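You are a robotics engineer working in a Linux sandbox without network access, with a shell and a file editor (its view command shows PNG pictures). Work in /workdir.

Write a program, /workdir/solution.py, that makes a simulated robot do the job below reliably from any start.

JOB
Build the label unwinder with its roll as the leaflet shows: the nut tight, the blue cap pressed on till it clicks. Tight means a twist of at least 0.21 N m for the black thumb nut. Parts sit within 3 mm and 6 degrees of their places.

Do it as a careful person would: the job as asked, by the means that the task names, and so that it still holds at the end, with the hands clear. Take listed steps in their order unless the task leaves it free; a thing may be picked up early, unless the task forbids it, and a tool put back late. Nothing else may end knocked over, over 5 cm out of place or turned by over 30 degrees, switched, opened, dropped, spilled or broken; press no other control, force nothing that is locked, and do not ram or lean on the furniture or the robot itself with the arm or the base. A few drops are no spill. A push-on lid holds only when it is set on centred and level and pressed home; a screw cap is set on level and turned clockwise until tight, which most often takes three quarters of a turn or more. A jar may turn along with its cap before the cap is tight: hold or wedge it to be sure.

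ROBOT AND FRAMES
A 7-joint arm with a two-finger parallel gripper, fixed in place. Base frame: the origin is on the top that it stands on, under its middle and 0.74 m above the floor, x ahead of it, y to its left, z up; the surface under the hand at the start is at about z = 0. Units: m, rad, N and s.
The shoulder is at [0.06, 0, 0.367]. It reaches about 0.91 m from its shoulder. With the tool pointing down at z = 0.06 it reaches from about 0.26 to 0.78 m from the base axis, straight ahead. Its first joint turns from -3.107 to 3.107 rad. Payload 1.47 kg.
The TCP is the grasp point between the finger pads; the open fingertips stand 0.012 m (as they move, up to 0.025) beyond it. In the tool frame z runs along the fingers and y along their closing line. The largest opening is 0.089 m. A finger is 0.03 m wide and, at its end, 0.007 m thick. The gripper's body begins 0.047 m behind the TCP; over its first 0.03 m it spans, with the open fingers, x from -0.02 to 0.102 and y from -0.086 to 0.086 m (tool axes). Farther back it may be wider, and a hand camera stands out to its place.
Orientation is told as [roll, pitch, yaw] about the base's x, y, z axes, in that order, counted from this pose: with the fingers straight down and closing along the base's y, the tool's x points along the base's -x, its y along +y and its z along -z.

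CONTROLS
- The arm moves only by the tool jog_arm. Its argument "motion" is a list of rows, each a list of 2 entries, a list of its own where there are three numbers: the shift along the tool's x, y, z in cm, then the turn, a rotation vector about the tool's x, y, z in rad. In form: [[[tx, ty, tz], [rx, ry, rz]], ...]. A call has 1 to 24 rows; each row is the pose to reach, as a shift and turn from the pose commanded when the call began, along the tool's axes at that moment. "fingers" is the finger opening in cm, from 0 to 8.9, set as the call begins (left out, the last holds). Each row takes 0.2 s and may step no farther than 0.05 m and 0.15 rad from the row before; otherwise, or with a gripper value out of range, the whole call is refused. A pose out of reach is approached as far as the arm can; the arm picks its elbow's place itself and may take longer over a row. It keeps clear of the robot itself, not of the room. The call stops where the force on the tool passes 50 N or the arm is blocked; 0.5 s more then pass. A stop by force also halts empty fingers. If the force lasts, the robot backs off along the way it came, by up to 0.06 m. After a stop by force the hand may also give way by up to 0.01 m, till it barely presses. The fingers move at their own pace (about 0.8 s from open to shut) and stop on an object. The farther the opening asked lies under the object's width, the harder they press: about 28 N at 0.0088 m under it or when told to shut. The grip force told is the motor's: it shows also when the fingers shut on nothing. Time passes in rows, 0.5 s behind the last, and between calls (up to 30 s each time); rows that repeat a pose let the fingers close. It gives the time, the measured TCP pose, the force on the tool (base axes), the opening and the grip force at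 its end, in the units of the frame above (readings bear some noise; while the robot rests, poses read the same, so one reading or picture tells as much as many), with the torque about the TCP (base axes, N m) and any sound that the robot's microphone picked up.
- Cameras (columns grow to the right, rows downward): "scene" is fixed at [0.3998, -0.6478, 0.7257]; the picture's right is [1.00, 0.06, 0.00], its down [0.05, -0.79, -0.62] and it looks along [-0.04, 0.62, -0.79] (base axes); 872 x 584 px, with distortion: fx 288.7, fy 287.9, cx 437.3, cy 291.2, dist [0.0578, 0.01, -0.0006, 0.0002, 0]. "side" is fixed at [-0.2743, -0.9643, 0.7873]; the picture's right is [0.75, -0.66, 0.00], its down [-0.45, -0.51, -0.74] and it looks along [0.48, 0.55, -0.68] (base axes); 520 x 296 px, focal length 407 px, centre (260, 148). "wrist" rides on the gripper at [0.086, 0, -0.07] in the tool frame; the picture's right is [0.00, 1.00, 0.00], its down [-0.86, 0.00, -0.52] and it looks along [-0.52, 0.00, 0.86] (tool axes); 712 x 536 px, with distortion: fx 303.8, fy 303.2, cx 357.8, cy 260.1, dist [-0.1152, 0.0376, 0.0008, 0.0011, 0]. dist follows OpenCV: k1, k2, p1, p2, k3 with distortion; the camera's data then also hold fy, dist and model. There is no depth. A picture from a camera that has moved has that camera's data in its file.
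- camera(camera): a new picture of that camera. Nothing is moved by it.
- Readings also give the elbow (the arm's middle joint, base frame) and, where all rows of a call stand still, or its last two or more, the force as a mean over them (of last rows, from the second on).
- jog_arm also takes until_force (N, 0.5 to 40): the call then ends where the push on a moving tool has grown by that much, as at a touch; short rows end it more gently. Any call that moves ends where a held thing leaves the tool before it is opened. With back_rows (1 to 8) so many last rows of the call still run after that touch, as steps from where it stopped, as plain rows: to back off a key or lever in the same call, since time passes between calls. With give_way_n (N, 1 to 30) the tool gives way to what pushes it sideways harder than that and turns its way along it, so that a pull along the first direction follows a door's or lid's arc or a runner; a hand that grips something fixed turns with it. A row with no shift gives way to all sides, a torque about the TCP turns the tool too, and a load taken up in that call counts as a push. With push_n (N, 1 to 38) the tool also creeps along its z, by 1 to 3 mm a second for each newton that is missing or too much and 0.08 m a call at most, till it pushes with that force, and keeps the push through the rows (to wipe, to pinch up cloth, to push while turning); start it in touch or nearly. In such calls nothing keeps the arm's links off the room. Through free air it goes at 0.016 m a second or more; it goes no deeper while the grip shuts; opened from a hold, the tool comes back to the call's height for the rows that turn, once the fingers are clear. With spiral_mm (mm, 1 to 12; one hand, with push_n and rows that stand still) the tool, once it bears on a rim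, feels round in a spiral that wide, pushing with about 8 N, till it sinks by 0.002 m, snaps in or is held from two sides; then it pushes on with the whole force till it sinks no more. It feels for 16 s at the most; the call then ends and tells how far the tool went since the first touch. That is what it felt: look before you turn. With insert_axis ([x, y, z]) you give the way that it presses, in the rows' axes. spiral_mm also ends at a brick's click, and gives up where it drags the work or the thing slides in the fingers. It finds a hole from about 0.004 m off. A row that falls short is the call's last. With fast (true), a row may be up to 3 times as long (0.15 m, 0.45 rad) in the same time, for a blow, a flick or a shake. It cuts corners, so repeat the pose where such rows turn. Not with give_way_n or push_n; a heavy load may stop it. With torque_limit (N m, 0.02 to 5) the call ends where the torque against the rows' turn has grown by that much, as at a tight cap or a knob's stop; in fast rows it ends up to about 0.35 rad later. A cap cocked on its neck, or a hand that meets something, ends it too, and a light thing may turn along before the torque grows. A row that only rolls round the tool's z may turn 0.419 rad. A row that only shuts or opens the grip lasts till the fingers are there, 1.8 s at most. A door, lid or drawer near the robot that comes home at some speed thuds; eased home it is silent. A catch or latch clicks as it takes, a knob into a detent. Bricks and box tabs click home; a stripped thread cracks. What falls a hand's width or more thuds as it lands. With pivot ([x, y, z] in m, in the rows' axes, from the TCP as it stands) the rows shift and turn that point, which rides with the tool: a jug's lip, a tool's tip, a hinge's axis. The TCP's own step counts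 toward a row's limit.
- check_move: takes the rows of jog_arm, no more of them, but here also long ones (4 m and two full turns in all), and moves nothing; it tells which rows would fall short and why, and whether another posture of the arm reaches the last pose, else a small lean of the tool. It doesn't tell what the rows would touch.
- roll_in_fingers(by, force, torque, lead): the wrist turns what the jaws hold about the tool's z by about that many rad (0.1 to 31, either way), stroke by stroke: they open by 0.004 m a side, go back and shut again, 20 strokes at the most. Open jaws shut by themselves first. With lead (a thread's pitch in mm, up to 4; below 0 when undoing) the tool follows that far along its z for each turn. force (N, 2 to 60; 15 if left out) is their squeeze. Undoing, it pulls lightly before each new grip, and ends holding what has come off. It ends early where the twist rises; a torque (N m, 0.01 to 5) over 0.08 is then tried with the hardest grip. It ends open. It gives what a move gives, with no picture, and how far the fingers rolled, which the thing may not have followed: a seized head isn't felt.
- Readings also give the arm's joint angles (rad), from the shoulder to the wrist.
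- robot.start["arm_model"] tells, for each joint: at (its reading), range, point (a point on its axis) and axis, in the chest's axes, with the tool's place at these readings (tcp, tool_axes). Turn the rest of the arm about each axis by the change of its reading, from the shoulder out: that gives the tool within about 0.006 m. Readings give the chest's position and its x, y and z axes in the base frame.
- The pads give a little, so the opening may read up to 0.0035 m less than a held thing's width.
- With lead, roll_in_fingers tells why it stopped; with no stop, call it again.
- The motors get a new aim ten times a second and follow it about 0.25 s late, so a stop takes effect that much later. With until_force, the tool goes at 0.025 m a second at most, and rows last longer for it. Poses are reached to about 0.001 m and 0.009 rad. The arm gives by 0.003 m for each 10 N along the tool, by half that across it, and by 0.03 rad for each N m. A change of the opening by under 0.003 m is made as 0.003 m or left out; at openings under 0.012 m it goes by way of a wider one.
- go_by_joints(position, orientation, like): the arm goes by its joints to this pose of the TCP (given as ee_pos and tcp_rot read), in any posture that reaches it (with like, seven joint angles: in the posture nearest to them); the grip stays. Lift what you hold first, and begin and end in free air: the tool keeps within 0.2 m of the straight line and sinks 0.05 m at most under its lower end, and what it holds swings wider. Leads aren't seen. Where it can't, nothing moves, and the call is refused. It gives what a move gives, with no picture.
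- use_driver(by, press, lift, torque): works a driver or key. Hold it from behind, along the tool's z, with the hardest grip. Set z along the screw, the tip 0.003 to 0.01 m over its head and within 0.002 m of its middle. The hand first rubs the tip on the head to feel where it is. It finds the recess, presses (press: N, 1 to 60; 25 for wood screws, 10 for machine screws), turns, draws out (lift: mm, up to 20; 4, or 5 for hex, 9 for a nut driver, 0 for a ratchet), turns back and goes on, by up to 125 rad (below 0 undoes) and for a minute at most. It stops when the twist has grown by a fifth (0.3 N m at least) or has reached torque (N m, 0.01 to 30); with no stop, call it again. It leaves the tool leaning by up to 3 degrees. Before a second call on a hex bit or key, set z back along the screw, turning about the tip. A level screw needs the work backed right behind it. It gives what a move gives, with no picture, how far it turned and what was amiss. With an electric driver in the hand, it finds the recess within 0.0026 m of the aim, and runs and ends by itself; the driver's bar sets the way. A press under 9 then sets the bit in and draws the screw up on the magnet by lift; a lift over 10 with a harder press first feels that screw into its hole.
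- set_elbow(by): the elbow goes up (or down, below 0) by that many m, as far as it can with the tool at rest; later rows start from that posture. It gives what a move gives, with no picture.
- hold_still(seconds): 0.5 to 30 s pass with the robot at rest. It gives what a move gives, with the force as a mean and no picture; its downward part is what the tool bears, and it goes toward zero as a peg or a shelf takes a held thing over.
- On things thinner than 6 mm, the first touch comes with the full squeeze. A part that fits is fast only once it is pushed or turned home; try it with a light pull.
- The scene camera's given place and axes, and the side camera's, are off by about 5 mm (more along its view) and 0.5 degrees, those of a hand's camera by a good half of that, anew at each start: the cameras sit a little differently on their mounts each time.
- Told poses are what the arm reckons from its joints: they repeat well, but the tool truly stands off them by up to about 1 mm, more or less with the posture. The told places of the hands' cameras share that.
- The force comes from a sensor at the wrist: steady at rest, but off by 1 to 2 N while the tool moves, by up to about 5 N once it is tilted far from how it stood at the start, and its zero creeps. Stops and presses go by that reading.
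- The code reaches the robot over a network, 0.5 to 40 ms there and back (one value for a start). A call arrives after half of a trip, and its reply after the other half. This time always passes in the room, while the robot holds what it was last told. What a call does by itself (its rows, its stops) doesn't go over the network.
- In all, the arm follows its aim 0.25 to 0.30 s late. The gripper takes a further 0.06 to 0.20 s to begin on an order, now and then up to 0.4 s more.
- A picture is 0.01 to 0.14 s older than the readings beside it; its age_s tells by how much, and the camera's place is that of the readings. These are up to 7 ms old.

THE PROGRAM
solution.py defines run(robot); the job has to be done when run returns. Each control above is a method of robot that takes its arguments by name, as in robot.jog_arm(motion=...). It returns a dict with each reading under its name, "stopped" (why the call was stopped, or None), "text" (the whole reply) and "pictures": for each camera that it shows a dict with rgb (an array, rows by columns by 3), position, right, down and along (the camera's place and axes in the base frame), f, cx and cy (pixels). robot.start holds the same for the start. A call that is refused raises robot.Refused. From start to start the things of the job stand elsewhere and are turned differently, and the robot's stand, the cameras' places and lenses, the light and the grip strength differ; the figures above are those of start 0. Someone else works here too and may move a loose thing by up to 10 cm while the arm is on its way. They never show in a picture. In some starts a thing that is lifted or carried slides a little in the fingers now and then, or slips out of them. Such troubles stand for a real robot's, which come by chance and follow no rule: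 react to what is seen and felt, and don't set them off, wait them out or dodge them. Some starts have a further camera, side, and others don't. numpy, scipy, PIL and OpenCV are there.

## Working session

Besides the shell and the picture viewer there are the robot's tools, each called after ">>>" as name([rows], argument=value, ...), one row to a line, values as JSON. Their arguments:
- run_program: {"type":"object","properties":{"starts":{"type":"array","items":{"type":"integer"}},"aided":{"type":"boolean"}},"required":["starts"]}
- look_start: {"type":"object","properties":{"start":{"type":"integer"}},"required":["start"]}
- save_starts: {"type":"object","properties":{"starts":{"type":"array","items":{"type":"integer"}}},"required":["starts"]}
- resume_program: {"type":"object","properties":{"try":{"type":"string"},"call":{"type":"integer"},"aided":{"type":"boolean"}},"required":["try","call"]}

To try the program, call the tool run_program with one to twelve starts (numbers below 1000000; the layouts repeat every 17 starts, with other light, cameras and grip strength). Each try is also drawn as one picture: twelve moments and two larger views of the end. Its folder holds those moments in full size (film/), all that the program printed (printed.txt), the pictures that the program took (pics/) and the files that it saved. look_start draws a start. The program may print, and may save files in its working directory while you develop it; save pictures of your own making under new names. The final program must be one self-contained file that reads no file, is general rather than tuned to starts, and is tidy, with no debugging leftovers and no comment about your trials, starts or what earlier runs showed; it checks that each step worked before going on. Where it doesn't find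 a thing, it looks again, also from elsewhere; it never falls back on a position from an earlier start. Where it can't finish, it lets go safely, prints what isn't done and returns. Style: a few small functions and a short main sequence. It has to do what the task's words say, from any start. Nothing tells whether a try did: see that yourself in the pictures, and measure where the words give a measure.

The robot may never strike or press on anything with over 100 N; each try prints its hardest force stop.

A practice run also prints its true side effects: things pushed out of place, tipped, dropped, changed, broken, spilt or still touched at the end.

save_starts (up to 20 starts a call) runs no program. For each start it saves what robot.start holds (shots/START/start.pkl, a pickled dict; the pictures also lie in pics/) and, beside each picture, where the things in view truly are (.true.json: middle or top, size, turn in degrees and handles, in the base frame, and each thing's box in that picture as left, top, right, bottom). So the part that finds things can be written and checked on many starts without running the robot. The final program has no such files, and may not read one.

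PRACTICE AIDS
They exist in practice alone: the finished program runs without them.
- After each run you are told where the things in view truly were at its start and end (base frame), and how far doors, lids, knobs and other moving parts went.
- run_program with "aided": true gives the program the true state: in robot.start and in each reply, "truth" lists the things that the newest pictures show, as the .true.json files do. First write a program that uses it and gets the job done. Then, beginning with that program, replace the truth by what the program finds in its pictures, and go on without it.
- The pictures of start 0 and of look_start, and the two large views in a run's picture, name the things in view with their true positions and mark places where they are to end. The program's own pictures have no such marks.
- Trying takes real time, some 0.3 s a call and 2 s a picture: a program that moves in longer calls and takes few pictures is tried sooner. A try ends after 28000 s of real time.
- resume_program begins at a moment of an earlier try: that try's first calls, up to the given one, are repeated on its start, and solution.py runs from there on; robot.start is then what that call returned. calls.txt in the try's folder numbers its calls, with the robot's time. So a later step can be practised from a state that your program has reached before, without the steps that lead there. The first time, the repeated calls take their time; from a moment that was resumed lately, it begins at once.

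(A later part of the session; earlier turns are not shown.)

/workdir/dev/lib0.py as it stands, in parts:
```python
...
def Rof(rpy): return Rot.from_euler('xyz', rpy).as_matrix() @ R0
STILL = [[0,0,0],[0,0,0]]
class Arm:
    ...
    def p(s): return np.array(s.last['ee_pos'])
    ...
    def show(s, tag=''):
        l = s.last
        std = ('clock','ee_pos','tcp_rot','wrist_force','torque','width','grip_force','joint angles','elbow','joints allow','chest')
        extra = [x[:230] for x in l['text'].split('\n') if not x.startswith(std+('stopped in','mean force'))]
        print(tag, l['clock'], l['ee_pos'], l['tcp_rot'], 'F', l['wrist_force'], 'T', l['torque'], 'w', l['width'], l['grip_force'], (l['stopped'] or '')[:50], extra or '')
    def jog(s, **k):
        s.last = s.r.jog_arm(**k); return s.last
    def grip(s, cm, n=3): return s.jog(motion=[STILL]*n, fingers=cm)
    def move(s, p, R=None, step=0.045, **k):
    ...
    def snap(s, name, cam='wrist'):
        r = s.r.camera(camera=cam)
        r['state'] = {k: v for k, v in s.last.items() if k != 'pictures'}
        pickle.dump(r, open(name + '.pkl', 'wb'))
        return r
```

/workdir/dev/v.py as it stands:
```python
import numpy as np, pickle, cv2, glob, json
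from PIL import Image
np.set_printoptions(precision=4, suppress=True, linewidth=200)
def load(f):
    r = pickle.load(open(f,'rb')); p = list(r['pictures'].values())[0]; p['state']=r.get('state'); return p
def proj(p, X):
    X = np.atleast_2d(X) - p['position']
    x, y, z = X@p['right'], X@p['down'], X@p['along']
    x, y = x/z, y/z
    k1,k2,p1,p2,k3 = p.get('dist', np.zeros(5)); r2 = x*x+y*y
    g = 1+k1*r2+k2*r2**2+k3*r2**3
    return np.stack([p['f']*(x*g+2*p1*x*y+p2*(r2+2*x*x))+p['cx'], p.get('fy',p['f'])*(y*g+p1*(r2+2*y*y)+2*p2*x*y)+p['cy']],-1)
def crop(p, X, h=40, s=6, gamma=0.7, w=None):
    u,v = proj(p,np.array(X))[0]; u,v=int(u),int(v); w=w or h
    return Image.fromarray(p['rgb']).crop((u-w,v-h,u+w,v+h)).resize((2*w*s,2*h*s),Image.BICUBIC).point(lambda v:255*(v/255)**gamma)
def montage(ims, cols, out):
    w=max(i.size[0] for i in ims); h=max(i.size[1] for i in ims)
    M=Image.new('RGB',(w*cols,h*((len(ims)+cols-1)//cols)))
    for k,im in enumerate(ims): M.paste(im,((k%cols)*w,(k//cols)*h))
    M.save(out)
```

>>> run_program(starts=[0], aided=true)

```text
start 0: the program ran to its end; ended at 145 s after 111 calls; force stops 1, the hardest at 50 N; side effects: none; picture: runs/004_start0/film.png
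truly, at the start (base frame, m): unwinder base middle [0.26, -0.45, 0.055], turned -90.0 degrees; green bush middle [0.429, -0.527, 0.006], turned -171.0 degrees; grey platter middle [0.256, -0.212, 0.014], turned 70.0 degrees; narrow label roll middle [0.354, -0.608, 0.02], turned -87.0 degrees; orange flange middle [0.094, -0.392, 0.013], turned -77.0 degrees; red brake ring middle [0.448, -0.693, 0.005], turned 156.0 degrees; guide spool middle [0.158, -0.675, 0.026], turned -83.0 degrees; black thumb nut middle [0.402, -0.366, 0.015], turned 85.0 degrees; blue end cap middle [0.404, -0.421, 0.009], turned 110.0 degrees
truly, at the end (base frame, m): unwinder base middle [0.26, -0.449, 0.055], turned -90.0 degrees; green bush middle [0.26, -0.414, 0.02], turned 161.0 degrees; grey platter middle [0.256, -0.212, 0.014], turned 70.0 degrees; narrow label roll middle [0.354, -0.608, 0.02], turned -87.0 degrees; orange flange middle [0.094, -0.392, 0.013], turned -77.0 degrees; red brake ring middle [0.448, -0.693, 0.005], turned 156.0 degrees; guide spool middle [0.158, -0.675, 0.026], turned -83.0 degrees; black thumb nut middle [0.402, -0.366, 0.015], turned 85.0 degrees; blue end cap middle [0.404, -0.421, 0.009], turned 110.0 degrees; unwinder leaflet middle [0.582, -0.374, 0.133], turned -88.0 degrees; green bottle middle [0.27, -0.11, 0.044], turned 35.0 degrees; pink bottle middle [0.2, -0.11, 0.044], turned -40.0 degrees; orange bottle middle [0.27, -0.04, 0.044], turned 10.0 degrees; green bottle middle [0.2, -0.04, 0.044], turned -65.0 degrees; purple bottle middle [0.34, -0.04, 0.044], turned 85.0 degrees
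he force on the tool changed b ['stops so far: 1, the hardest at 50 N']
spindle top 50.6 [0.2603, -0.4156, 0.1344] [0.0, 0.0, 0.0] F [-0.2, 0.2, 0.8] T [-0.03, -0.02, -0.01] w 0.0 0.1 stopped in row 8: the force on the tool changed by ['stops so far: 1, the hardest at 50 N']
g1 57.8 [0.4284, -0.5271, 0.0269] [0.002, 0.003, -1.007] F [0.4, 0.2, 0.0] T [-0.03, 0.07, -0.01] w 0.0234 27.6  ['stops so far: 1, the hardest at 50 N']
g2 65.0 [0.4289, -0.5273, 0.0273] [0.002, -0.005, 0.57] F [0.0, 0.4, 0.1] T [-0.07, 0.0, 0.0] w 0.0234 28.0  ['stops so far: 1, the hardest at 50 N']
(0, 0) [0.1 0.3] [ 0.8 -0.1] 0.127 [1.2, 1.6, 0.5] False
(0.5, 0) [-0.6  1.2] [ 0.6 -0.1] 0.1265 [0.4, 2.6, 0.5] False
(1, 0) [0.9 0.4] [1.3 0. ] 0.1272 [0.3, 0.1, 0.0] False
(1.5, 0) [1.9 0.2] [1.9 0.1] 0.1364 [-0.2, 0.3, 0.9] True
(2, 0) [1.8 0.2] [1.7 0. ] 0.1361 [0.0, 0.5, 0.8] True
(2.5, 0) [2.7 0.5] [ 2.7 -0.1] 0.137 [0.1, 0.3, 0.6] True
(-1, 0) [-0.5 -0.7] [ 0. -1.] 0.1367 [0.1, 0.2, 0.5] True
(-1.5, 0) [-0.9  0.5] [-1.3 -0.3] 0.1366 [0.3, 0.0, 0.9] True
(-2, 0) [-1.3  0.2] [-2.1 -0.8] 0.1368 [0.1, 0.2, 0.3] True
(0, 1) [0.  0.8] [0.7 1.1] 0.1271 [0.0, 0.0, -0.1] False
(0, 1.5) [-0.3  1.7] [0.3 1.1] 0.1264 [0.5, 0.3, -0.1] False
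(0, 2) [-0.5  2.3] [0.6 1. ] 0.1275 [0.2, -0.7, 0.2] False
(0, -1) [-0.5 -1.1] [-0.2 -1.4] 0.1369 [0.3, 0.4, 0.4] True
(0, -1.5) [-0.7 -0.8] [-0.1 -2.8] 0.1367 [0.3, 0.5, 0.7] True
(0, -2) [-0.3 -2.4] [-0.1 -1.5] 0.1368 [0.2, 0.0, 0.3] True
spiral 142.7 [0.2606, -0.4145, 0.0632] [-0.009, -0.012, 0.002] F [-0.2, 1.6, 1.6] T [-0.1, 0.04, -0.03] w 0.0234 27.6 stopped in row 3: it sank and bears again, or is h ['the tool went since the first touch: [-0.002, -0.0001, -0.0734]', 'stops so far: 1, the hardest at 50 N']
, 0.002]
wrist_force: [-0.2, 1.6, 1.6]
mean force: [0.33, 0.5, 3.21]
torque: [-0.1, 0.04, -0.03]
width: 0.0234
grip_force: 27.6
joint angles: [-0.909, 0.504, -0.185, 2.272, 0.264, 0.372, 1.824]
elbow: [0.167, -0.1531, 0.599]
joints allow a turn about the tool's z of: [1.745, -5.934]
the tool went since the first touch: [-0.002, -0.0001, -0.0734]
chest position: [0.0001, -0.0, 0.3671]
chest axes: [[1.0, 0.0, 0.0], [0.0, 1.0, 0.0], [0.0, 0.0, 1.0]]
stops so far: 1, the hardest at 50 N
stopped in row 3: it sank and bears again, or is held from two sides; the commanded pose is now the measured one
open 144.2 [0.2606, -0.4145, 0.0632] [-0.011, -0.012, 0.002] F [0.2, 0.0, 0.2] T [-0.02, 0.02, -0.01] w 0.0395 0.0  ['stops so far: 1, the hardest at 50 N']
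```

```bash
cd /workdir; head -28 $(ls -d runs/* | tail -1)/printed.txt
```

```text
around 5.5 [0.2599, -0.5245, 0.0853] [0.0, 0.0, -0.997] F [0.4, 0.0, 0.0] T [-0.01, 0.05, -0.01] w 0.0304 0.0  
grip 7.7 [0.26, -0.5244, 0.0854] [0.0, 0.0, -1.006] F [0.7, 0.1, 0.0] T [-0.02, 0.04, 0.0] w 0.0059 27.8  
around 14.9 [0.26, -0.5247, 0.0846] [0.0, -0.003, 0.565] F [-0.1, 0.0, 0.0] T [-0.01, 0.01, -0.01] w 0.0301 0.1  
grip 16.9 [0.2605, -0.5248, 0.0846] [-0.002, -0.003, 0.565] F [0.8, -1.7, 0.0] T [-0.04, -0.03, 0.0] w 0.0059 27.7  
around 24.1 [0.2599, -0.4147, 0.1097] [0.002, 0.002, -1.002] F [0.1, 0.1, -0.1] T [-0.02, 0.02, -0.01] w 0.0301 0.0  
grip 26.1 [0.2599, -0.4147, 0.1097] [0.002, 0.002, -1.002] F [0.1, 0.1, 0.0] T [-0.04, 0.04, 0.02] w 0.008 28.1  
around 33.2 [0.2596, -0.4148, 0.1092] [0.002, 0.005, 0.567] F [0.0, -0.1, -0.1] T [0.01, 0.0, -0.01] w 0.0297 0.0  
grip 35.1 [0.2598, -0.4152, 0.1092] [0.0, 0.005, 0.567] F [1.1, -1.8, 0.0] T [-0.03, -0.01, -0.02] w 0.008 28.0  
plate 41.7 [0.2597, -0.4706, 0.0658] [0.005, 0.004, 0.0] F [0.5, -0.6, -0.3] T [0.01, 0.08, -0.01] w 0.0 0.1 stopped in row 4: the force on the tool changed by ['stops so far: 1, the hardest at 50 N']
post top 46.3 [0.26, -0.5253, 0.1099] [0.0, 0.0, 0.0] F [-0.1, 0.2, 0.6] T [-0.02, 0.0, -0.01] w 0.0 0.0 stopped in row 10: the force on the tool changed b ['stops so far: 1, the hardest at 50 N']
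spindle top 50.6 [0.2603, -0.4156, 0.1344] [0.0, 0.0, 0.0] F [-0.2, 0.2, 0.8] T [-0.03, -0.02, -0.01] w 0.0 0.1 stopped in row 8: the force on the tool changed by ['stops so far: 1, the hardest at 50 N']
g1 57.8 [0.4284, -0.5271, 0.0269] [0.002, 0.003, -1.007] F [0.4, 0.2, 0.0] T [-0.03, 0.07, -0.01] w 0.0234 27.6  ['stops so far: 1, the hardest at 50 N']
g2 65.0 [0.4289, -0.5273, 0.0273] [0.002, -0.005, 0.57] F [0.0, 0.4, 0.1] T [-0.07, 0.0, 0.0] w 0.0234 28.0  ['stops so far: 1, the hardest at 50 N']
(0, 0) [0.1 0.3] [ 0.8 -0.1] 0.127 [1.2, 1.6, 0.5] False
(0.5, 0) [-0.6  1.2] [ 0.6 -0.1] 0.1265 [0.4, 2.6, 0.5] False
(1, 0) [0.9 0.4] [1.3 0. ] 0.1272 [0.3, 0.1, 0.0] False
(1.5, 0) [1.9 0.2] [1.9 0.1] 0.1364 [-0.2, 0.3, 0.9] True
(2, 0) [1.8 0.2] [1.7 0. ] 0.1361 [0.0, 0.5, 0.8] True
(2.5, 0) [2.7 0.5] [ 2.7 -0.1] 0.137 [0.1, 0.3, 0.6] True
(-1, 0) [-0.5 -0.7] [ 0. -1.] 0.1367 [0.1, 0.2, 0.5] True
(-1.5, 0) [-0.9  0.5] [-1.3 -0.3] 0.1366 [0.3, 0.0, 0.9] True
(-2, 0) [-1.3  0.2] [-2.1 -0.8] 0.1368 [0.1, 0.2, 0.3] True
(0, 1) [0.  0.8] [0.7 1.1] 0.1271 [0.0, 0.0, -0.1] False
(0, 1.5) [-0.3  1.7] [0.3 1.1] 0.1264 [0.5, 0.3, -0.1] False
(0, 2) [-0.5  2.3] [0.6 1. ] 0.1275 [0.2, -0.7, 0.2] False
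(0, -1) [-0.5 -1.1] [-0.2 -1.4] 0.1369 [0.3, 0.4, 0.4] True
(0, -1.5) [-0.7 -0.8] [-0.1 -2.8] 0.1367 [0.3, 0.5, 0.7] True
(0, -2) [-0.3 -2.4] [-0.1 -1.5] 0.1368 [0.2, 0.0, 0.3] True
```

```bash
cd /workdir; cat dev/lib0.py > solution.py; cat >> solution.py <<'EOF'
def run(robot):
    a = Arm(robot)
    R = Rof([0,0,0]); R9 = Rof([0,0,-1.0]); R8 = Rof([0,0,0.57])
    S = np.array([0.26,-0.4148]); P2 = np.array([0.26,-0.5247])
    a.move([0.12,-0.55,0.2], R, fingers=3.1)
    for lean in (-0.2,-0.4,0.2,0.4):
        RR = Rof([0,lean,0]); a.move([0.12,-0.55,0.04],RR); a.move([0.12,-0.55,0.02],RR,step=0.002,until_force=3); print('lean',lean,a.p[2]); a.move([0.12,-0.55,0.05],RR)
    a.move([0.12,-0.55,0.2], R)
    # bring the ring nearer
    az=np.arctan2(-0.693,0.448-0.06); RR=Rof([0,-0.42,az]); u=np.array([np.cos(az),np.sin(az),0])
    g=np.array([0.448,-0.693,0])-u*0.006+[0,0,0.031]
    a.move(g+[0,0,0.1]-u*0.05,RR,fingers=5); a.show('above ring'); a.snap('ring_far'); a.move(g,RR); a.move(g,RR); a.show('at ring'); a.grip(0,5); a.show('ring'); a.snap('ring_lean')
    a.move(g+[0,0,0.1]-u*0.05,RR); g2=np.array([0.12,-0.55,0])-u*0.006+[0,0,0.031]
    a.move(g2+[0,0,0.15],RR); a.move(g2+[0,0,0.004],RR); a.move(g2-[0,0,0.003],RR,step=0.002,until_force=3); a.grip(5); a.move(g2+[0,0,0.15],R)
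    for name,xy,d,zg,tgt,top,zend in (('bush',[0.429,-0.527],2.4,0.0275,S,0.11,0.068),('platter',[0.256,-0.212],2.4,0.040,S,0.11,0.068),('roll',[0.354,-0.608],5.8,0.040,S,0.11,0.066),
        ('flange',[0.094,-0.392],3.0,0.040,S,0.11,0.09),('ring',[0.12,-0.55],3.0,0.0275,S,0.11,0.1),('nut',[0.402,-0.366],3.1,0.040,S,0.11,None),('spool',[0.158,-0.675],2.6,0.060,P2,0.085,0.07),('cap',[0.404,-0.421],1.8,0.030,P2,0.085,None)):
        a.move([*xy,0.19],R9,fingers=d+1.6); a.move([*xy,zg+0.05],R9); a.snap(name+'_over'); a.move([*xy,zg],R9); a.move([*xy,zg],R9); a.grip(0,5); a.show(name+' g1'); a.grip(d+1.6)
        a.move([*xy,zg],R8); a.move([*xy,zg],R8); a.grip(0,5); a.show('  g2'); a.snap(name+'_grip')
        a.move([*xy,0.19],R8); a.move([*tgt,0.19],R); a.move([*tgt,top+zg+0.015],R); a.snap(name+'_hover'); a.move([*tgt,top+zg+0.003],R)
        if zend:
            a.move([*tgt,top+zg-0.008],R,step=0.002,until_force=6); a.show('  enter')
            if a.last['stopped']: a.jog(motion=[STILL]*3,push_n=8,spiral_mm=5); a.show('  spiral')
            else: a.move([*a.p[:2],zend],R,step=0.005,until_force=8); a.show('  down')
        elif name=='nut':
            a.move([*tgt,top+zg-0.03],R,step=0.002,until_force=6); a.show('  enter'); a.snap('nut_on')
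            a.jog(motion=[STILL]*3,push_n=8,spiral_mm=4); a.show('  spiral')
            for i in range(4):
                a.last=robot.roll_in_fingers(by=12,force=15,torque=0.3,lead=1.25); a.show('  roll'); a.snap(f'nut_roll{i}')
                if a.last['stopped']: print(a.last['stopped']); break
        else:
            a.move([*tgt,top+zg-0.02],R,step=0.002,until_force=6); a.show('  enter'); a.snap('cap_on')
            a.jog(motion=[STILL]*3,push_n=25,spiral_mm=4); a.show('  spiral')
        a.grip(d+1.6); a.show('  open'); a.move([*a.p[:2],0.19],R); a.snap(name+'_done')
EOF
```

```text
(no output)
```

>>> run_program(starts=[0], aided=true)

```text
start 0: the program ran to its end; ended at 434 s after 204 calls; force stops 0; side effects: none; picture: runs/005_start0/film.png
truly, at the start (base frame, m): unwinder base middle [0.26, -0.45, 0.055], turned -90.0 degrees; green bush middle [0.429, -0.527, 0.006], turned -171.0 degrees; grey platter middle [0.256, -0.212, 0.014], turned 70.0 degrees; narrow label roll middle [0.354, -0.608, 0.02], turned -87.0 degrees; orange flange middle [0.094, -0.392, 0.013], turned -77.0 degrees; red brake ring middle [0.448, -0.693, 0.005], turned 156.0 degrees; guide spool middle [0.158, -0.675, 0.026], turned -83.0 degrees; black thumb nut middle [0.402, -0.366, 0.015], turned 85.0 degrees; blue end cap middle [0.404, -0.421, 0.009], turned 110.0 degrees
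truly, at the end (base frame, m): unwinder base middle [0.26, -0.45, 0.055], turned -90.0 degrees; green bush middle [0.26, -0.415, 0.02], turned 156.0 degrees; grey platter middle [0.26, -0.415, 0.04], turned 37.0 degrees; narrow label roll middle [0.354, -0.608, 0.02], turned -87.0 degrees; orange flange middle [0.26, -0.414, 0.067], turned -109.0 degrees; red brake ring middle [0.26, -0.414, 0.085], turned 135.0 degrees; guide spool middle [0.26, -0.524, 0.048], turned -115.0 degrees; black thumb nut middle [0.26, -0.415, 0.112], turned 55.0 degrees; blue end cap middle [0.26, -0.525, 0.084], turned 77.0 degrees; unwinder leaflet middle [0.582, -0.374, 0.133], turned -88.0 degrees; green bottle middle [0.27, -0.11, 0.044], turned 35.0 degrees; pink bottle middle [0.2, -0.11, 0.044], turned -40.0 degrees
205.2 [0.2584, -0.4149, 0.1445] [-0.005, -0.014, 0.071] F [10.9, -2.8, 7.1] T [0.13, -0.17, 0.01] w 0.0308 27.9  ['the tool went since the first touch: [-0.0019, 0.0001, -0.0008]']
  roll 257.2 [0.2611, -0.4145, 0.141] [0.001, -0.002, 0.644] F [0.0, 0.1, 0.0] T [-0.01, 0.0, -0.01] w 0.0451 0.1  ['fingers rolled: 12.008', 'strokes: 6']
  roll 308.3 [0.2608, -0.4149, 0.1386] [0.012, -0.002, 1.201] F [0.0, -0.1, -0.3] T [0.02, -0.01, -0.01] w 0.0451 0.0  ['fingers rolled: 12.008', 'strokes: 6']
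  roll 351.3 [0.2613, -0.4159, 0.1366] [0.005, 0.014, -1.374] F [0.1, 0.0, 0.0] T [0.01, 0.02, 0.0] w 0.0451 0.1  ['fingers rolled: 12.008', 'strokes: 5']
  roll 375.1 [0.2606, -0.415, 0.1365] [0.01, 0.0, -0.098] F [-0.1, -0.2, -0.6] T [0.04, -0.01, -0.01] w 0.0451 0.0 the twist at the wrist rose to the torque asked fo ['fingers rolled: 1.466', 'strokes: 3', 'stopped: the twist at the wrist rose to the torque asked for']
the twist at the wrist rose to the torque asked for
  open 376.2 [0.2605, -0.415, 0.1364] [0.01, 0.0, -0.098] F [-0.2, -0.1, -0.4] T [0.03, -0.01, -0.01] w 0.0479 0.0  
spool g1 385.6 [0.1576, -0.6751, 0.0592] [0.005, 0.002, -0.997] F [-0.2, -0.2, -0.2] T [0.03, -0.02, -0.01] w 0.0255 28.0  
  g2 392.8 [0.1581, -0.6745, 0.0601] [0.002, 0.007, 0.569] F [0.0, -0.4, 0.2] T [0.03, -0.01, -0.01] w 0.0255 27.4  
  enter 398.9 [0.261, -0.5247, 0.1371] [0.002, 0.002, 0.007] F [0.5, -0.1, -0.3] T [-0.03, 0.05, -0.01] w 0.0255 28.0  
  down 402.2 [0.2616, -0.5255, 0.0822] [0.004, -0.007, -0.002] F [0.3, -0.2, 0.5] T [0.02, 0.0, -0.02] w 0.0255 27.9 stopped in row 14: the force on the tool changed b 
  open 403.7 [0.2615, -0.5244, 0.0819] [0.004, -0.007, -0.002] F [0.1, -0.2, -0.1] T [0.03, 0.03, -0.01] w 0.0423 0.0  
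cap g1 411.8 [0.4032, -0.4205, 0.0303] [-0.003, 0.002, -1.005] F [0.2, -0.3, -0.3] T [0.04, 0.05, -0.01] w 0.0175 27.5  
  g2 419.1 [0.4054, -0.4212, 0.0295] [0.0, -0.004, 0.565] F [0.3, 0.3, -0.4] T [-0.03, 0.06, 0.0] w 0.0175 27.6  
  enter 425.3 [0.2599, -0.5255, 0.1144] [0.0, 0.002, 0.0] F [-0.1, 0.0, 0.8] T [0.05, 0.01, -0.01] w 0.0175 28.0 stopped in row 5: the force on the tool changed by 
  spiral 431.1 [0.2625, -0.5248, 0.1033] [-0.002, 0.0, 0.0] F [-0.4, -0.4, 0.2] T [-0.04, 0.08, 0.02] w 0.0175 27.9 stopped in row 3: it sank and bears again, or is h ['the tool went since the first touch: [0.0025, 0.001, -0.0111]', 'heard: snap']
  open 432.7 [0.2625, -0.5248, 0.1033] [-0.002, 0.0, 0.0] F [0.3, 0.0, -0.3] T [0.0, 0.06, 0.0] w 0.0336 0.1
```

```bash
cd /workdir; head -38 $(ls -d runs/* | tail -1)/printed.txt
```

```text
lean -0.2 0.0279
lean -0.4 0.0292
lean 0.2 0.0278
lean 0.4 0.0292
above ring 23.5 [0.4191, -0.6462, 0.1316] [0.0, -0.422, -1.063] F [0.8, 0.1, -0.1] T [-0.04, 0.09, -0.03] w 0.0504 0.1  
at ring 26.4 [0.4463, -0.6873, 0.0303] [0.0, -0.421, -1.063] F [0.2, 0.0, 0.0] T [-0.02, 0.03, -0.01] w 0.0504 0.0  
ring 28.3 [0.4458, -0.6877, 0.0324] [-0.002, -0.424, -1.056] F [0.4, -1.2, 1.9] T [-0.03, 0.06, -0.01] w 0.0269 28.5  
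bush g1 45.6 [0.4292, -0.5269, 0.0281] [-0.007, -0.002, -0.998] F [0.2, 0.0, 0.2] T [-0.01, 0.05, -0.01] w 0.0234 28.0  
  g2 52.5 [0.4277, -0.5268, 0.0265] [-0.002, -0.002, 0.571] F [0.5, -0.1, 0.3] T [0.01, 0.08, -0.01] w 0.0234 27.6  
  enter 58.8 [0.2603, -0.4148, 0.1293] [0.002, 0.0, 0.0] F [0.2, 0.2, -0.1] T [-0.03, 0.04, -0.01] w 0.0234 27.7  
  down 60.4 [0.2607, -0.4155, 0.1149] [0.002, 0.0, -0.002] F [0.1, 0.3, 0.4] T [-0.04, 0.04, 0.0] w 0.0234 28.3 stopped in row 5: the force on the tool changed by 
  open 61.9 [0.2607, -0.4155, 0.1148] [0.002, 0.0, 0.0] F [0.3, 0.0, 0.0] T [-0.02, 0.05, 0.0] w 0.0395 0.0  
platter g1 70.5 [0.2561, -0.2119, 0.0401] [0.009, -0.003, -1.0] F [0.1, 0.2, 0.0] T [-0.02, 0.03, -0.01] w 0.0241 27.7  
  g2 77.7 [0.2559, -0.2119, 0.039] [-0.003, -0.003, 0.564] F [0.2, 0.2, 0.1] T [-0.02, 0.02, 0.0] w 0.0241 28.0  
  enter 84.6 [0.2601, -0.4144, 0.1429] [0.002, -0.004, 0.001] F [1.0, -0.8, -0.4] T [-0.08, 0.0, -0.01] w 0.0241 28.1  
  down 86.2 [0.26, -0.4152, 0.1279] [0.004, -0.002, 0.003] F [0.8, 0.0, 0.7] T [0.0, 0.03, 0.0] w 0.0241 27.9 stopped in row 5: the force on the tool changed by 
  open 87.7 [0.26, -0.4152, 0.1279] [0.002, -0.002, 0.003] F [0.2, 0.0, 0.1] T [0.0, 0.04, 0.0] w 0.0403 0.1  
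roll g1 94.2 [0.2793, -0.4512, 0.1882] [0.0, 0.003, -0.192] F [0.1, 0.2, 0.1] T [-0.03, 0.02, -0.01] w 0.0 22.8  
  g2 100.0 [0.2813, -0.4519, 0.1867] [-0.009, 0.002, -0.175] F [0.1, 0.3, 0.2] T [-0.04, 0.02, 0.0] w 0.0 22.3  
  enter 105.0 [0.2598, -0.4146, 0.1422] [0.0, 0.003, -0.002] F [0.0, 0.0, 0.2] T [-0.01, 0.0, 0.0] w 0.0 23.0  
  down 106.1 [0.26, -0.4155, 0.1408] [0.0, 0.003, -0.002] F [0.2, 0.3, 0.5] T [-0.02, 0.03, -0.02] w 0.0 22.8 stopped in row 3: the force on the tool changed by 
  open 108.0 [0.2602, -0.4145, 0.1406] [0.0, 0.003, -0.002] F [0.0, 0.0, 0.1] T [0.01, 0.0, -0.01] w 0.0745 0.0  
flange g1 117.8 [0.0942, -0.3908, 0.0401] [0.002, -0.003, -0.998] F [0.5, 0.4, 0.2] T [-0.02, 0.08, -0.01] w 0.0301 28.8  
  g2 125.0 [0.0945, -0.3919, 0.0399] [-0.002, -0.004, 0.574] F [0.0, 0.3, 0.3] T [0.0, 0.02, -0.01] w 0.0301 27.5  
  enter 131.5 [0.2594, -0.4147, 0.1415] [-0.007, -0.005, 0.0] F [0.3, -0.2, -0.4] T [-0.01, 0.01, 0.0] w 0.0301 28.3  
  down 134.2 [0.2603, -0.4147, 0.0935] [-0.002, -0.002, 0.001] F [-1.1, 0.5, 7.3] T [0.01, 0.13, 0.01] w 0.0301 27.6  
  open 136.2 [0.2603, -0.4146, 0.0935] [-0.004, -0.002, 0.001] F [0.2, -0.1, -0.2] T [0.02, 0.03, -0.01] w 0.0458 0.1  
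ring g1 144.4 [0.1199, -0.5487, 0.0262] [-0.003, -0.002, -1.004] F [0.2, 0.0, 0.0] T [-0.01, 0.04, 0.0] w 0.0269 28.5  
  g2 152.0 [0.1199, -0.5504, 0.0275] [0.004, -0.002, 0.571] F [0.0, 0.1, 0.2] T [-0.02, -0.01, 0.0] w 0.0269 28.0  
  enter 158.0 [0.2604, -0.415, 0.1359] [-0.002, 0.0, 0.005] F [-0.3, 0.5, 0.6] T [-0.02, 0.02, -0.02] w 0.0269 28.3 stopped in row 5: the force on the tool changed by 
  spiral 162.2 [0.2594, -0.4153, 0.1152] [-0.003, -0.003, -0.002] F [0.1, 0.2, -0.1] T [-0.02, 0.02, -0.01] w 0.0287 28.0 stopped in row 3: it sank and bears again, or is h ['the tool went since the first touch: [-0.0009, -0.0001, -0.0207]']
  open 163.7 [0.2593, -0.4154, 0.1152] [-0.003, -0.003, -0.002] F [0.2, 0.1, 0.0] T [-0.01, 0.03, -0.02] w 0.0465 0.1  
nut g1 174.5 [0.4021, -0.3654, 0.0402] [-0.002, -0.002, -1.0] F [1.0, 0.4, 2.4] T [-0.01, -0.02, -0.01] w 0.0308 28.1  
  g2 181.6 [0.4017, -0.3668, 0.0399] [0.002, -0.007, 0.572] F [0.0, 0.0, 0.3] T [0.0, 0.01, 0.0] w 0.0308 28.4  
  enter 188.1 [0.2604, -0.4148, 0.1453] [0.0, 0.002, 0.003] F [0.1, 0.0, 0.5] T [0.03, -0.01, -0.03] w 0.0308 27.6 stopped in row 6: the force on the tool changed by 
  spiral 205.2 [0.2584, -0.4149, 0.1445] [-0.005, -0.014, 0.071] F [10.9, -2.8, 7.1] T [0.13, -0.17, 0.01] w 0.0308 27.9  ['the tool went since the first touch: [-0.0019, 0.0001, -0.0008]']
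  roll 257.2 [0.2611, -0.4145, 0.141] [0.001, -0.002, 0.644] F [0.0, 0.1, 0.0] T [-0.01, 0.0, -0.01] w 0.0451 0.1  ['fingers rolled: 12.008', 'strokes: 6']
  roll 308.3 [0.2608, -0.4149, 0.1386] [0.012, -0.002, 1.201] F [0.0, -0.1, -0.3] T [0.02, -0.01, -0.01] w 0.0451 0.0  ['fingers rolled: 12.008', 'strokes: 6']
```

```bash
cd /workdir; python3 -c "
import sys; sys.path.insert(0,'dev')
from v import *
d='runs/005_start0/'
ims=[Image.fromarray(load(d+f'{n}.pkl')['rgb']).crop((150,90,570,470)).point(lambda v:255*(v/255)**0.7) for n in 'bush_hover platter_hover flange_hover ring_hover nut_hover spool_hover cap_hover ring_lean nut_on nut_done cap_on cap_done'.split()]
montage(ims,4,'pics/a.png')
print(load(d+'roll_over.pkl')['state']['text'])
print(load(d+'platter_done.pkl')['state']['text'])
"
```

```text
clock: 90.4
ee_pos: [0.277, -0.4494, 0.1897]
tcp_rot: [-0.002, 0.003, -0.185]
wrist_force: [0.4, 0.2, -0.1]
torque: [-0.04, 0.07, -0.01]
width: 0.0745
grip_force: 0.0
joint angles: [-3.058, -1.218, 1.588, 2.002, 1.251, 1.408, 1.438]
elbow: [0.3391, -0.0291, 0.4669]
out of reach, approached as far as the arm can: row 1 (row 1: joint 1 at its end (1 is at the shoulder); short by 0.034 m and 0.14 rad)
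joints allow a turn about the tool's z of: [1.571, -4.538]
chest position: [0.0001, -0.0, 0.3671]
chest axes: [[1.0, 0.0, 0.0], [0.0, 1.0, 0.0], [0.0, 0.0, 1.0]]
clock: 88.6
ee_pos: [0.26, -0.4147, 0.1899]
tcp_rot: [0.0, -0.002, -0.005]
wrist_force: [0.4, -0.1, -0.3]
torque: [0.02, 0.06, -0.01]
width: 0.0403
grip_force: 0.0
joint angles: [-2.955, -0.894, 1.679, 2.176, 1.03, 1.131, 1.318]
elbow: [0.2981, -0.0079, 0.546]
joints allow a turn about the tool's z of: [1.745, -4.538]
chest position: [0.0001, -0.0, 0.3671]
chest axes: [[1.0, 0.0, 0.0], [0.0, 1.0, 0.0], [0.0, 0.0, 1.0]]
```

View /workdir/pics/a.png

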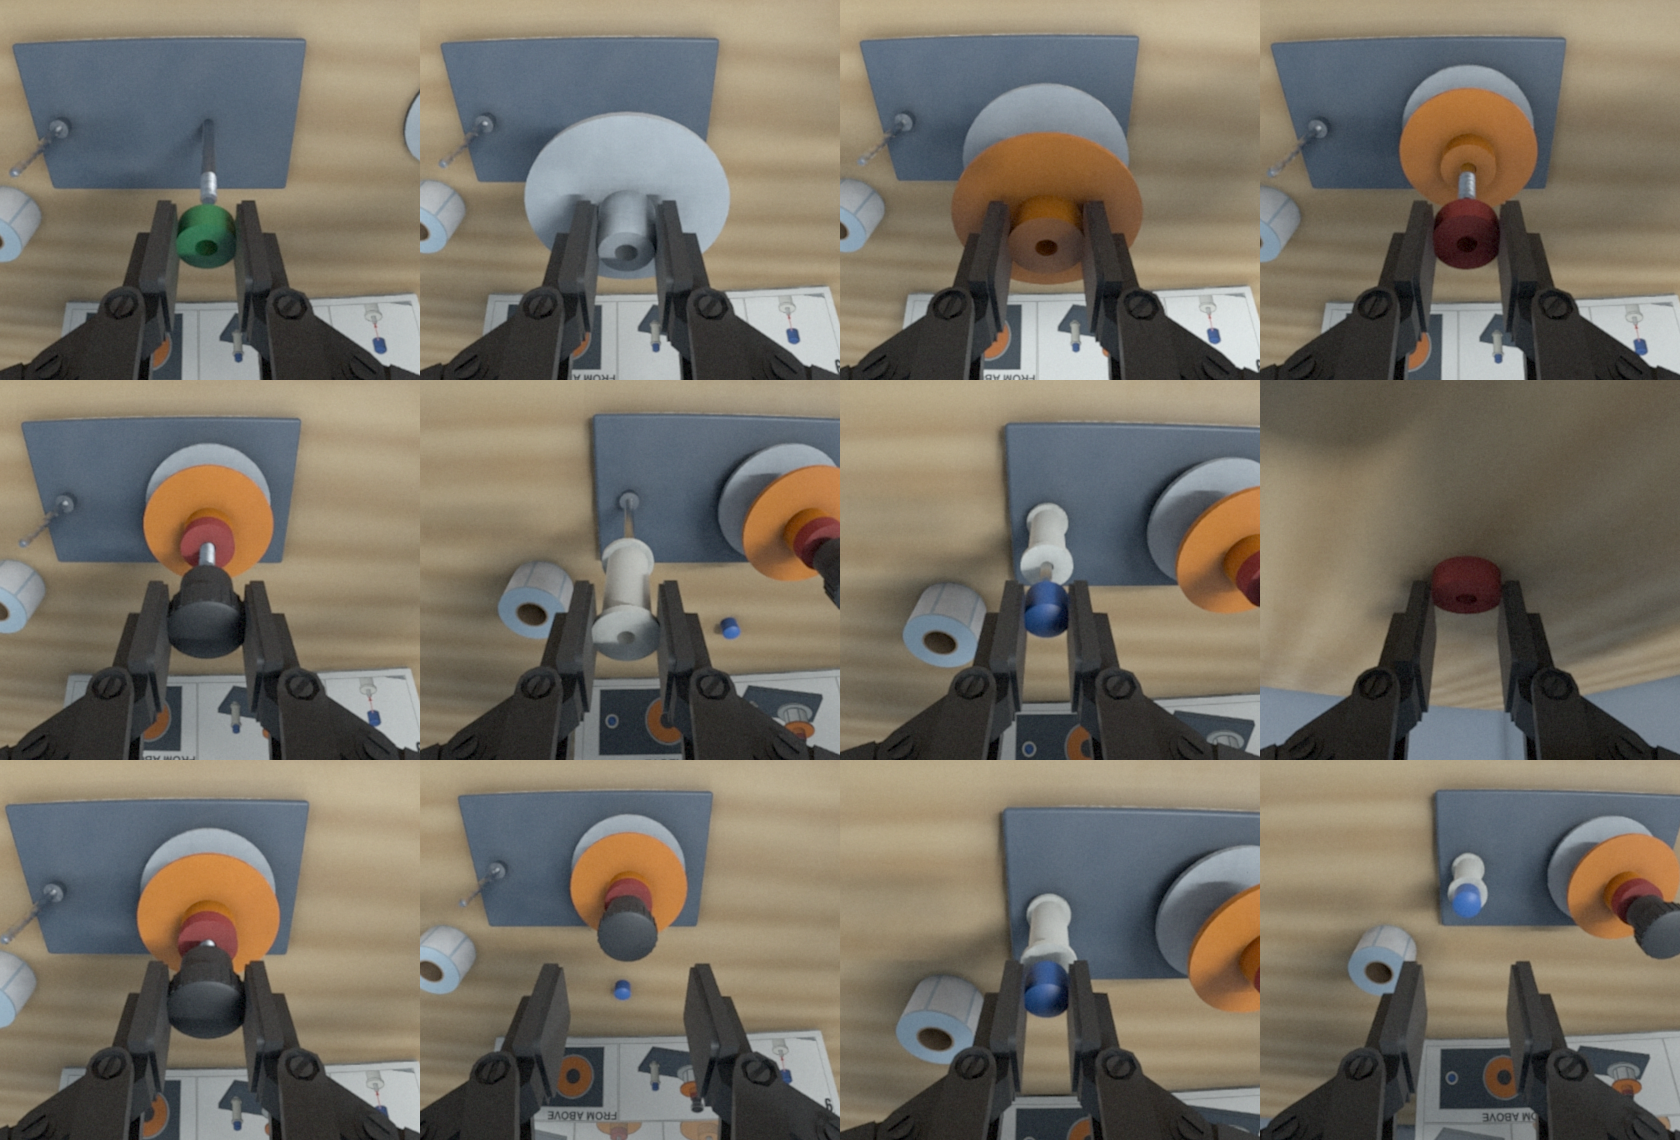

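```bash
cd /workdir; python3 -c "
import sys; sys.path.insert(0,'dev')
from v import *
S=[(load(f)['state'],f) for f in glob.glob('runs/005_start0/*.pkl')]
for s,f in sorted(S,key=lambda x:x[0]['clock'])[:22]: print(f.split('/')[-1], s['ee_pos'], s['tcp_rot'][2], s['joint angles'])
for i in (0,3,13):
    m=pickle.load(open(f'shots/{i}/start.pkl','rb'))['arm_model']; print(m['point'][0], m['range'])
"
python3 - <<'EOF'
import pickle,json,numpy as np
for i in range(17):
    s=pickle.load(open(f'/workdir/shots/{i}/start.pkl','rb'))
    T={}
    for c in ('scene','wrist','side'):
        for t in json.load(open(f'/workdir/shots/{i}/pics/000_{c}.true.json'))['things']: T.setdefault(t['name'],t)
    b=T['unwinder base']; y=np.radians(b['yaw']); u=np.array([np.cos(y),np.sin(y)]); c=np.array(b['centre'][:2])
    r=lambda p: round(float(np.hypot(p[0]-.06,p[1])),2)
    N=['green bush','grey platter','narrow label roll','orange flange','red brake ring','black thumb nut','guide spool','blue end cap']
    print(i,'spindle',r(c-.035*u),'post',r(c+.075*u),[r(T[n]['centre']) for n in N],'maxd',round(max(np.linalg.norm(np.array(T[n]['centre'][:2])-c) for n in N),2))
EOF
```

```text
ring_far.pkl [0.4191, -0.6462, 0.1316] -1.063 [-0.85, 0.949, -0.276, 1.381, 0.442, 0.438, 2.875]
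ring_lean.pkl [0.4458, -0.6877, 0.0324] -1.056 [-0.925, 1.405, -0.279, 0.82, 0.433, 0.532, 2.953]
bush_over.pkl [0.43, -0.5261, 0.0781] -0.998 [-0.735, 0.951, -0.305, 1.393, 0.339, 0.853, 2.995]
bush_grip.pkl [0.4277, -0.5268, 0.0265] 0.571 [-0.956, 1.026, -0.007, 1.374, 0.012, 0.74, 1.602]
bush_hover.pkl [0.2598, -0.4155, 0.153] 0.0 [-0.949, 0.264, -0.173, 2.272, 0.08, 0.613, 1.962]
bush_done.pkl [0.2601, -0.4143, 0.1898] 0.0 [-0.962, 0.175, -0.161, 2.264, 0.038, 0.702, 1.993]
platter_over.pkl [0.2565, -0.2122, 0.0898] -1.004 [-2.878, -0.115, 2.169, 2.869, 0.424, 0.227, 3.025]
platter_grip.pkl [0.2559, -0.2119, 0.039] 0.564 [-2.695, -0.649, 2.194, 2.69, 1.518, 0.515, 0.679]
platter_hover.pkl [0.2592, -0.4143, 0.1654] 0.002 [-2.988, -0.916, 1.744, 2.185, 1.08, 1.093, 1.288]
platter_done.pkl [0.26, -0.4147, 0.1899] -0.005 [-2.955, -0.894, 1.679, 2.176, 1.03, 1.131, 1.318]
roll_over.pkl [0.277, -0.4494, 0.1897] -0.185 [-3.058, -1.218, 1.588, 2.002, 1.251, 1.408, 1.438]
roll_grip.pkl [0.2813, -0.4519, 0.1867] -0.175 [-3.058, -1.206, 1.607, 1.995, 1.25, 1.382, 1.44]
roll_hover.pkl [0.2597, -0.4156, 0.1658] -0.002 [-2.962, -1.201, 1.613, 2.159, 1.276, 1.333, 1.21]
roll_done.pkl [0.2601, -0.4145, 0.1902] -0.002 [-2.941, -1.161, 1.564, 2.154, 1.216, 1.353, 1.225]
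flange_over.pkl [0.093, -0.3921, 0.0896] -0.998 [-1.573, 0.279, 0.077, 2.527, -0.096, 0.337, 2.731]
flange_grip.pkl [0.0945, -0.3919, 0.0399] 0.574 [-1.894, 0.489, 0.307, 2.463, -0.59, 0.251, 1.524]
flange_hover.pkl [0.2603, -0.4144, 0.1656] 0.0 [-1.84, 0.307, 0.723, 2.26, -0.328, 0.677, 2.26]
flange_done.pkl [0.2601, -0.4145, 0.1866] 0.002 [-1.841, 0.244, 0.728, 2.253, -0.241, 0.723, 2.194]
ring_over.pkl [0.1203, -0.5509, 0.0779] -1.002 [-1.723, 0.689, 0.276, 1.874, -0.305, 0.618, 2.887]
ring_grip.pkl [0.1199, -0.5504, 0.0275] 0.571 [-1.871, 0.859, 0.426, 1.817, -0.59, 0.599, 1.494]
ring_hover.pkl [0.2599, -0.4147, 0.1516] -0.004 [-1.749, 0.323, 0.623, 2.269, -0.321, 0.632, 2.257]
ring_done.pkl [0.2594, -0.4152, 0.1903] 0.0 [-1.784, 0.22, 0.667, 2.258, -0.204, 0.712, 2.168]
[0.06, 0.0, 0.0] [[-3.05433, 3.05433], [-2.02458, 2.05949], [-3.05433, 3.05433], [-0.05236, 3.15905], [-3.05433, 3.05433], [-1.65806, 3.10669], [-3.05433, 3.05433]]
[0.06, 0.0, 0.0] [[-3.05433, 3.05433], [-2.02458, 2.05949], [-3.05433, 3.05433], [-0.05236, 3.15905], [-3.05433, 3.05433], [-1.65806, 3.10669], [-3.05433, 3.05433]]
[0.06, 0.0, 0.0] [[-3.05433, 3.05433], [-2.02458, 2.05949], [-3.05433, 3.05433], [-0.05236, 3.15905], [-3.05433, 3.05433], [-1.65806, 3.10669], [-3.05433, 3.05433]]
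0 spindle 0.46 post 0.56 [0.64, 0.29, 0.68, 0.39, 0.79, 0.5, 0.68, 0.54] maxd 0.31
1 spindle 0.79 post 0.69 [0.66, 0.29, 0.6, 0.46, 0.59, 0.49, 0.49, 0.53] maxd 0.49
2 spindle 0.4 post 0.5 [0.59, 0.64, 0.27, 0.49, 0.33, 0.4, 0.33, 0.32] maxd 0.27
3 spindle 0.4 post 0.3 [0.55, 0.53, 0.14, 0.48, 0.22, 0.18, 0.38, 0.36] maxd 0.24
4 spindle 0.3 post 0.39 [0.2, 0.33, 0.63, 0.42, 0.45, 0.25, 0.55, 0.3] maxd 0.3
5 spindle 0.48 post 0.38 [0.27, 0.39, 0.64, 0.54, 0.28, 0.46, 0.62, 0.76] maxd 0.36
6 spindle 0.42 post 0.37 [0.56, 0.37, 0.59, 0.46, 0.65, 0.7, 0.51, 0.65] maxd 0.33
7 spindle 0.41 post 0.39 [0.49, 0.58, 0.24, 0.64, 0.4, 0.44, 0.47, 0.51] maxd 0.34
8 spindle 0.31 post 0.3 [0.46, 0.34, 0.7, 0.44, 0.51, 0.53, 0.62, 0.52] maxd 0.41
9 spindle 0.47 post 0.58 [0.49, 0.38, 0.73, 0.44, 0.36, 0.57, 0.76, 0.6] maxd 0.25
10 spindle 0.38 post 0.48 [0.52, 0.45, 0.56, 0.32, 0.67, 0.47, 0.35, 0.56] maxd 0.29
11 spindle 0.37 post 0.44 [0.35, 0.26, 0.65, 0.5, 0.58, 0.53, 0.64, 0.63] maxd 0.32
12 spindle 0.39 post 0.3 [0.29, 0.54, 0.36, 0.42, 0.38, 0.22, 0.3, 0.52] maxd 0.26
13 spindle 0.47 post 0.38 [0.31, 0.67, 0.25, 0.53, 0.2, 0.36, 0.44, 0.3] maxd 0.26
14 spindle 0.45 post 0.36 [0.46, 0.57, 0.31, 0.56, 0.39, 0.34, 0.47, 0.28] maxd 0.22
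15 spindle 0.4 post 0.51 [0.6, 0.68, 0.26, 0.51, 0.44, 0.17, 0.49, 0.47] maxd 0.33
16 spindle 0.48 post 0.56 [0.29, 0.44, 0.71, 0.49, 0.61, 0.58, 0.79, 0.71] maxd 0.33
```

>>> save_starts(starts=[17,18,19,20,21,22,23,24,25,26,27,28,29,30,31,32,33,37,38,49])

```text
shots/17: start.pkl, pics/000_scene.true.json, pics/000_wrist.true.json, pics/000_side.true.json
shots/18: start.pkl, pics/000_scene.true.json, pics/000_wrist.true.json, pics/000_side.true.json
shots/19: start.pkl, pics/000_scene.true.json, pics/000_wrist.true.json, pics/000_side.true.json
shots/20: start.pkl, pics/000_scene.true.json, pics/000_wrist.true.json, pics/000_side.true.json
shots/21: start.pkl, pics/000_scene.true.json, pics/000_wrist.true.json, pics/000_side.true.json
shots/22: start.pkl, pics/000_scene.true.json, pics/000_wrist.true.json, pics/000_side.true.json
shots/23: start.pkl, pics/000_scene.true.json, pics/000_wrist.true.json, pics/000_side.true.json
shots/24: start.pkl, pics/000_scene.true.json, pics/000_wrist.true.json, pics/000_side.true.json
shots/25: start.pkl, pics/000_scene.true.json, pics/000_wrist.true.json, pics/000_side.true.json
shots/26: start.pkl, pics/000_scene.true.json, pics/000_wrist.true.json, pics/000_side.true.json
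shots/27: start.pkl, pics/000_scene.true.json, pics/000_wrist.true.json, pics/000_side.true.json
shots/28: start.pkl, pics/000_scene.true.json, pics/000_wrist.true.json, pics/000_side.true.json
shots/29: start.pkl, pics/000_scene.true.json, pics/000_wrist.true.json, pics/000_side.true.json
shots/30: start.pkl, pics/000_scene.true.json, pics/000_wrist.true.json, pics/000_side.true.json
shots/31: start.pkl, pics/000_scene.true.json, pics/000_wrist.true.json, pics/000_side.true.json
shots/32: start.pkl, pics/000_scene.true.json, pics/000_wrist.true.json, pics/000_side.true.json
shots/33: start.pkl, pics/000_scene.true.json, pics/000_wrist.true.json, pics/000_side.true.json
shots/37: start.pkl, pics/000_scene.true.json, pics/000_wrist.true.json, pics/000_side.true.json
shots/38: start.pkl, pics/000_scene.true.json, pics/000_wrist.true.json, pics/000_side.true.json
shots/49: start.pkl, pics/000_scene.true.json, pics/000_wrist.true.json, pics/000_side.true.json
```

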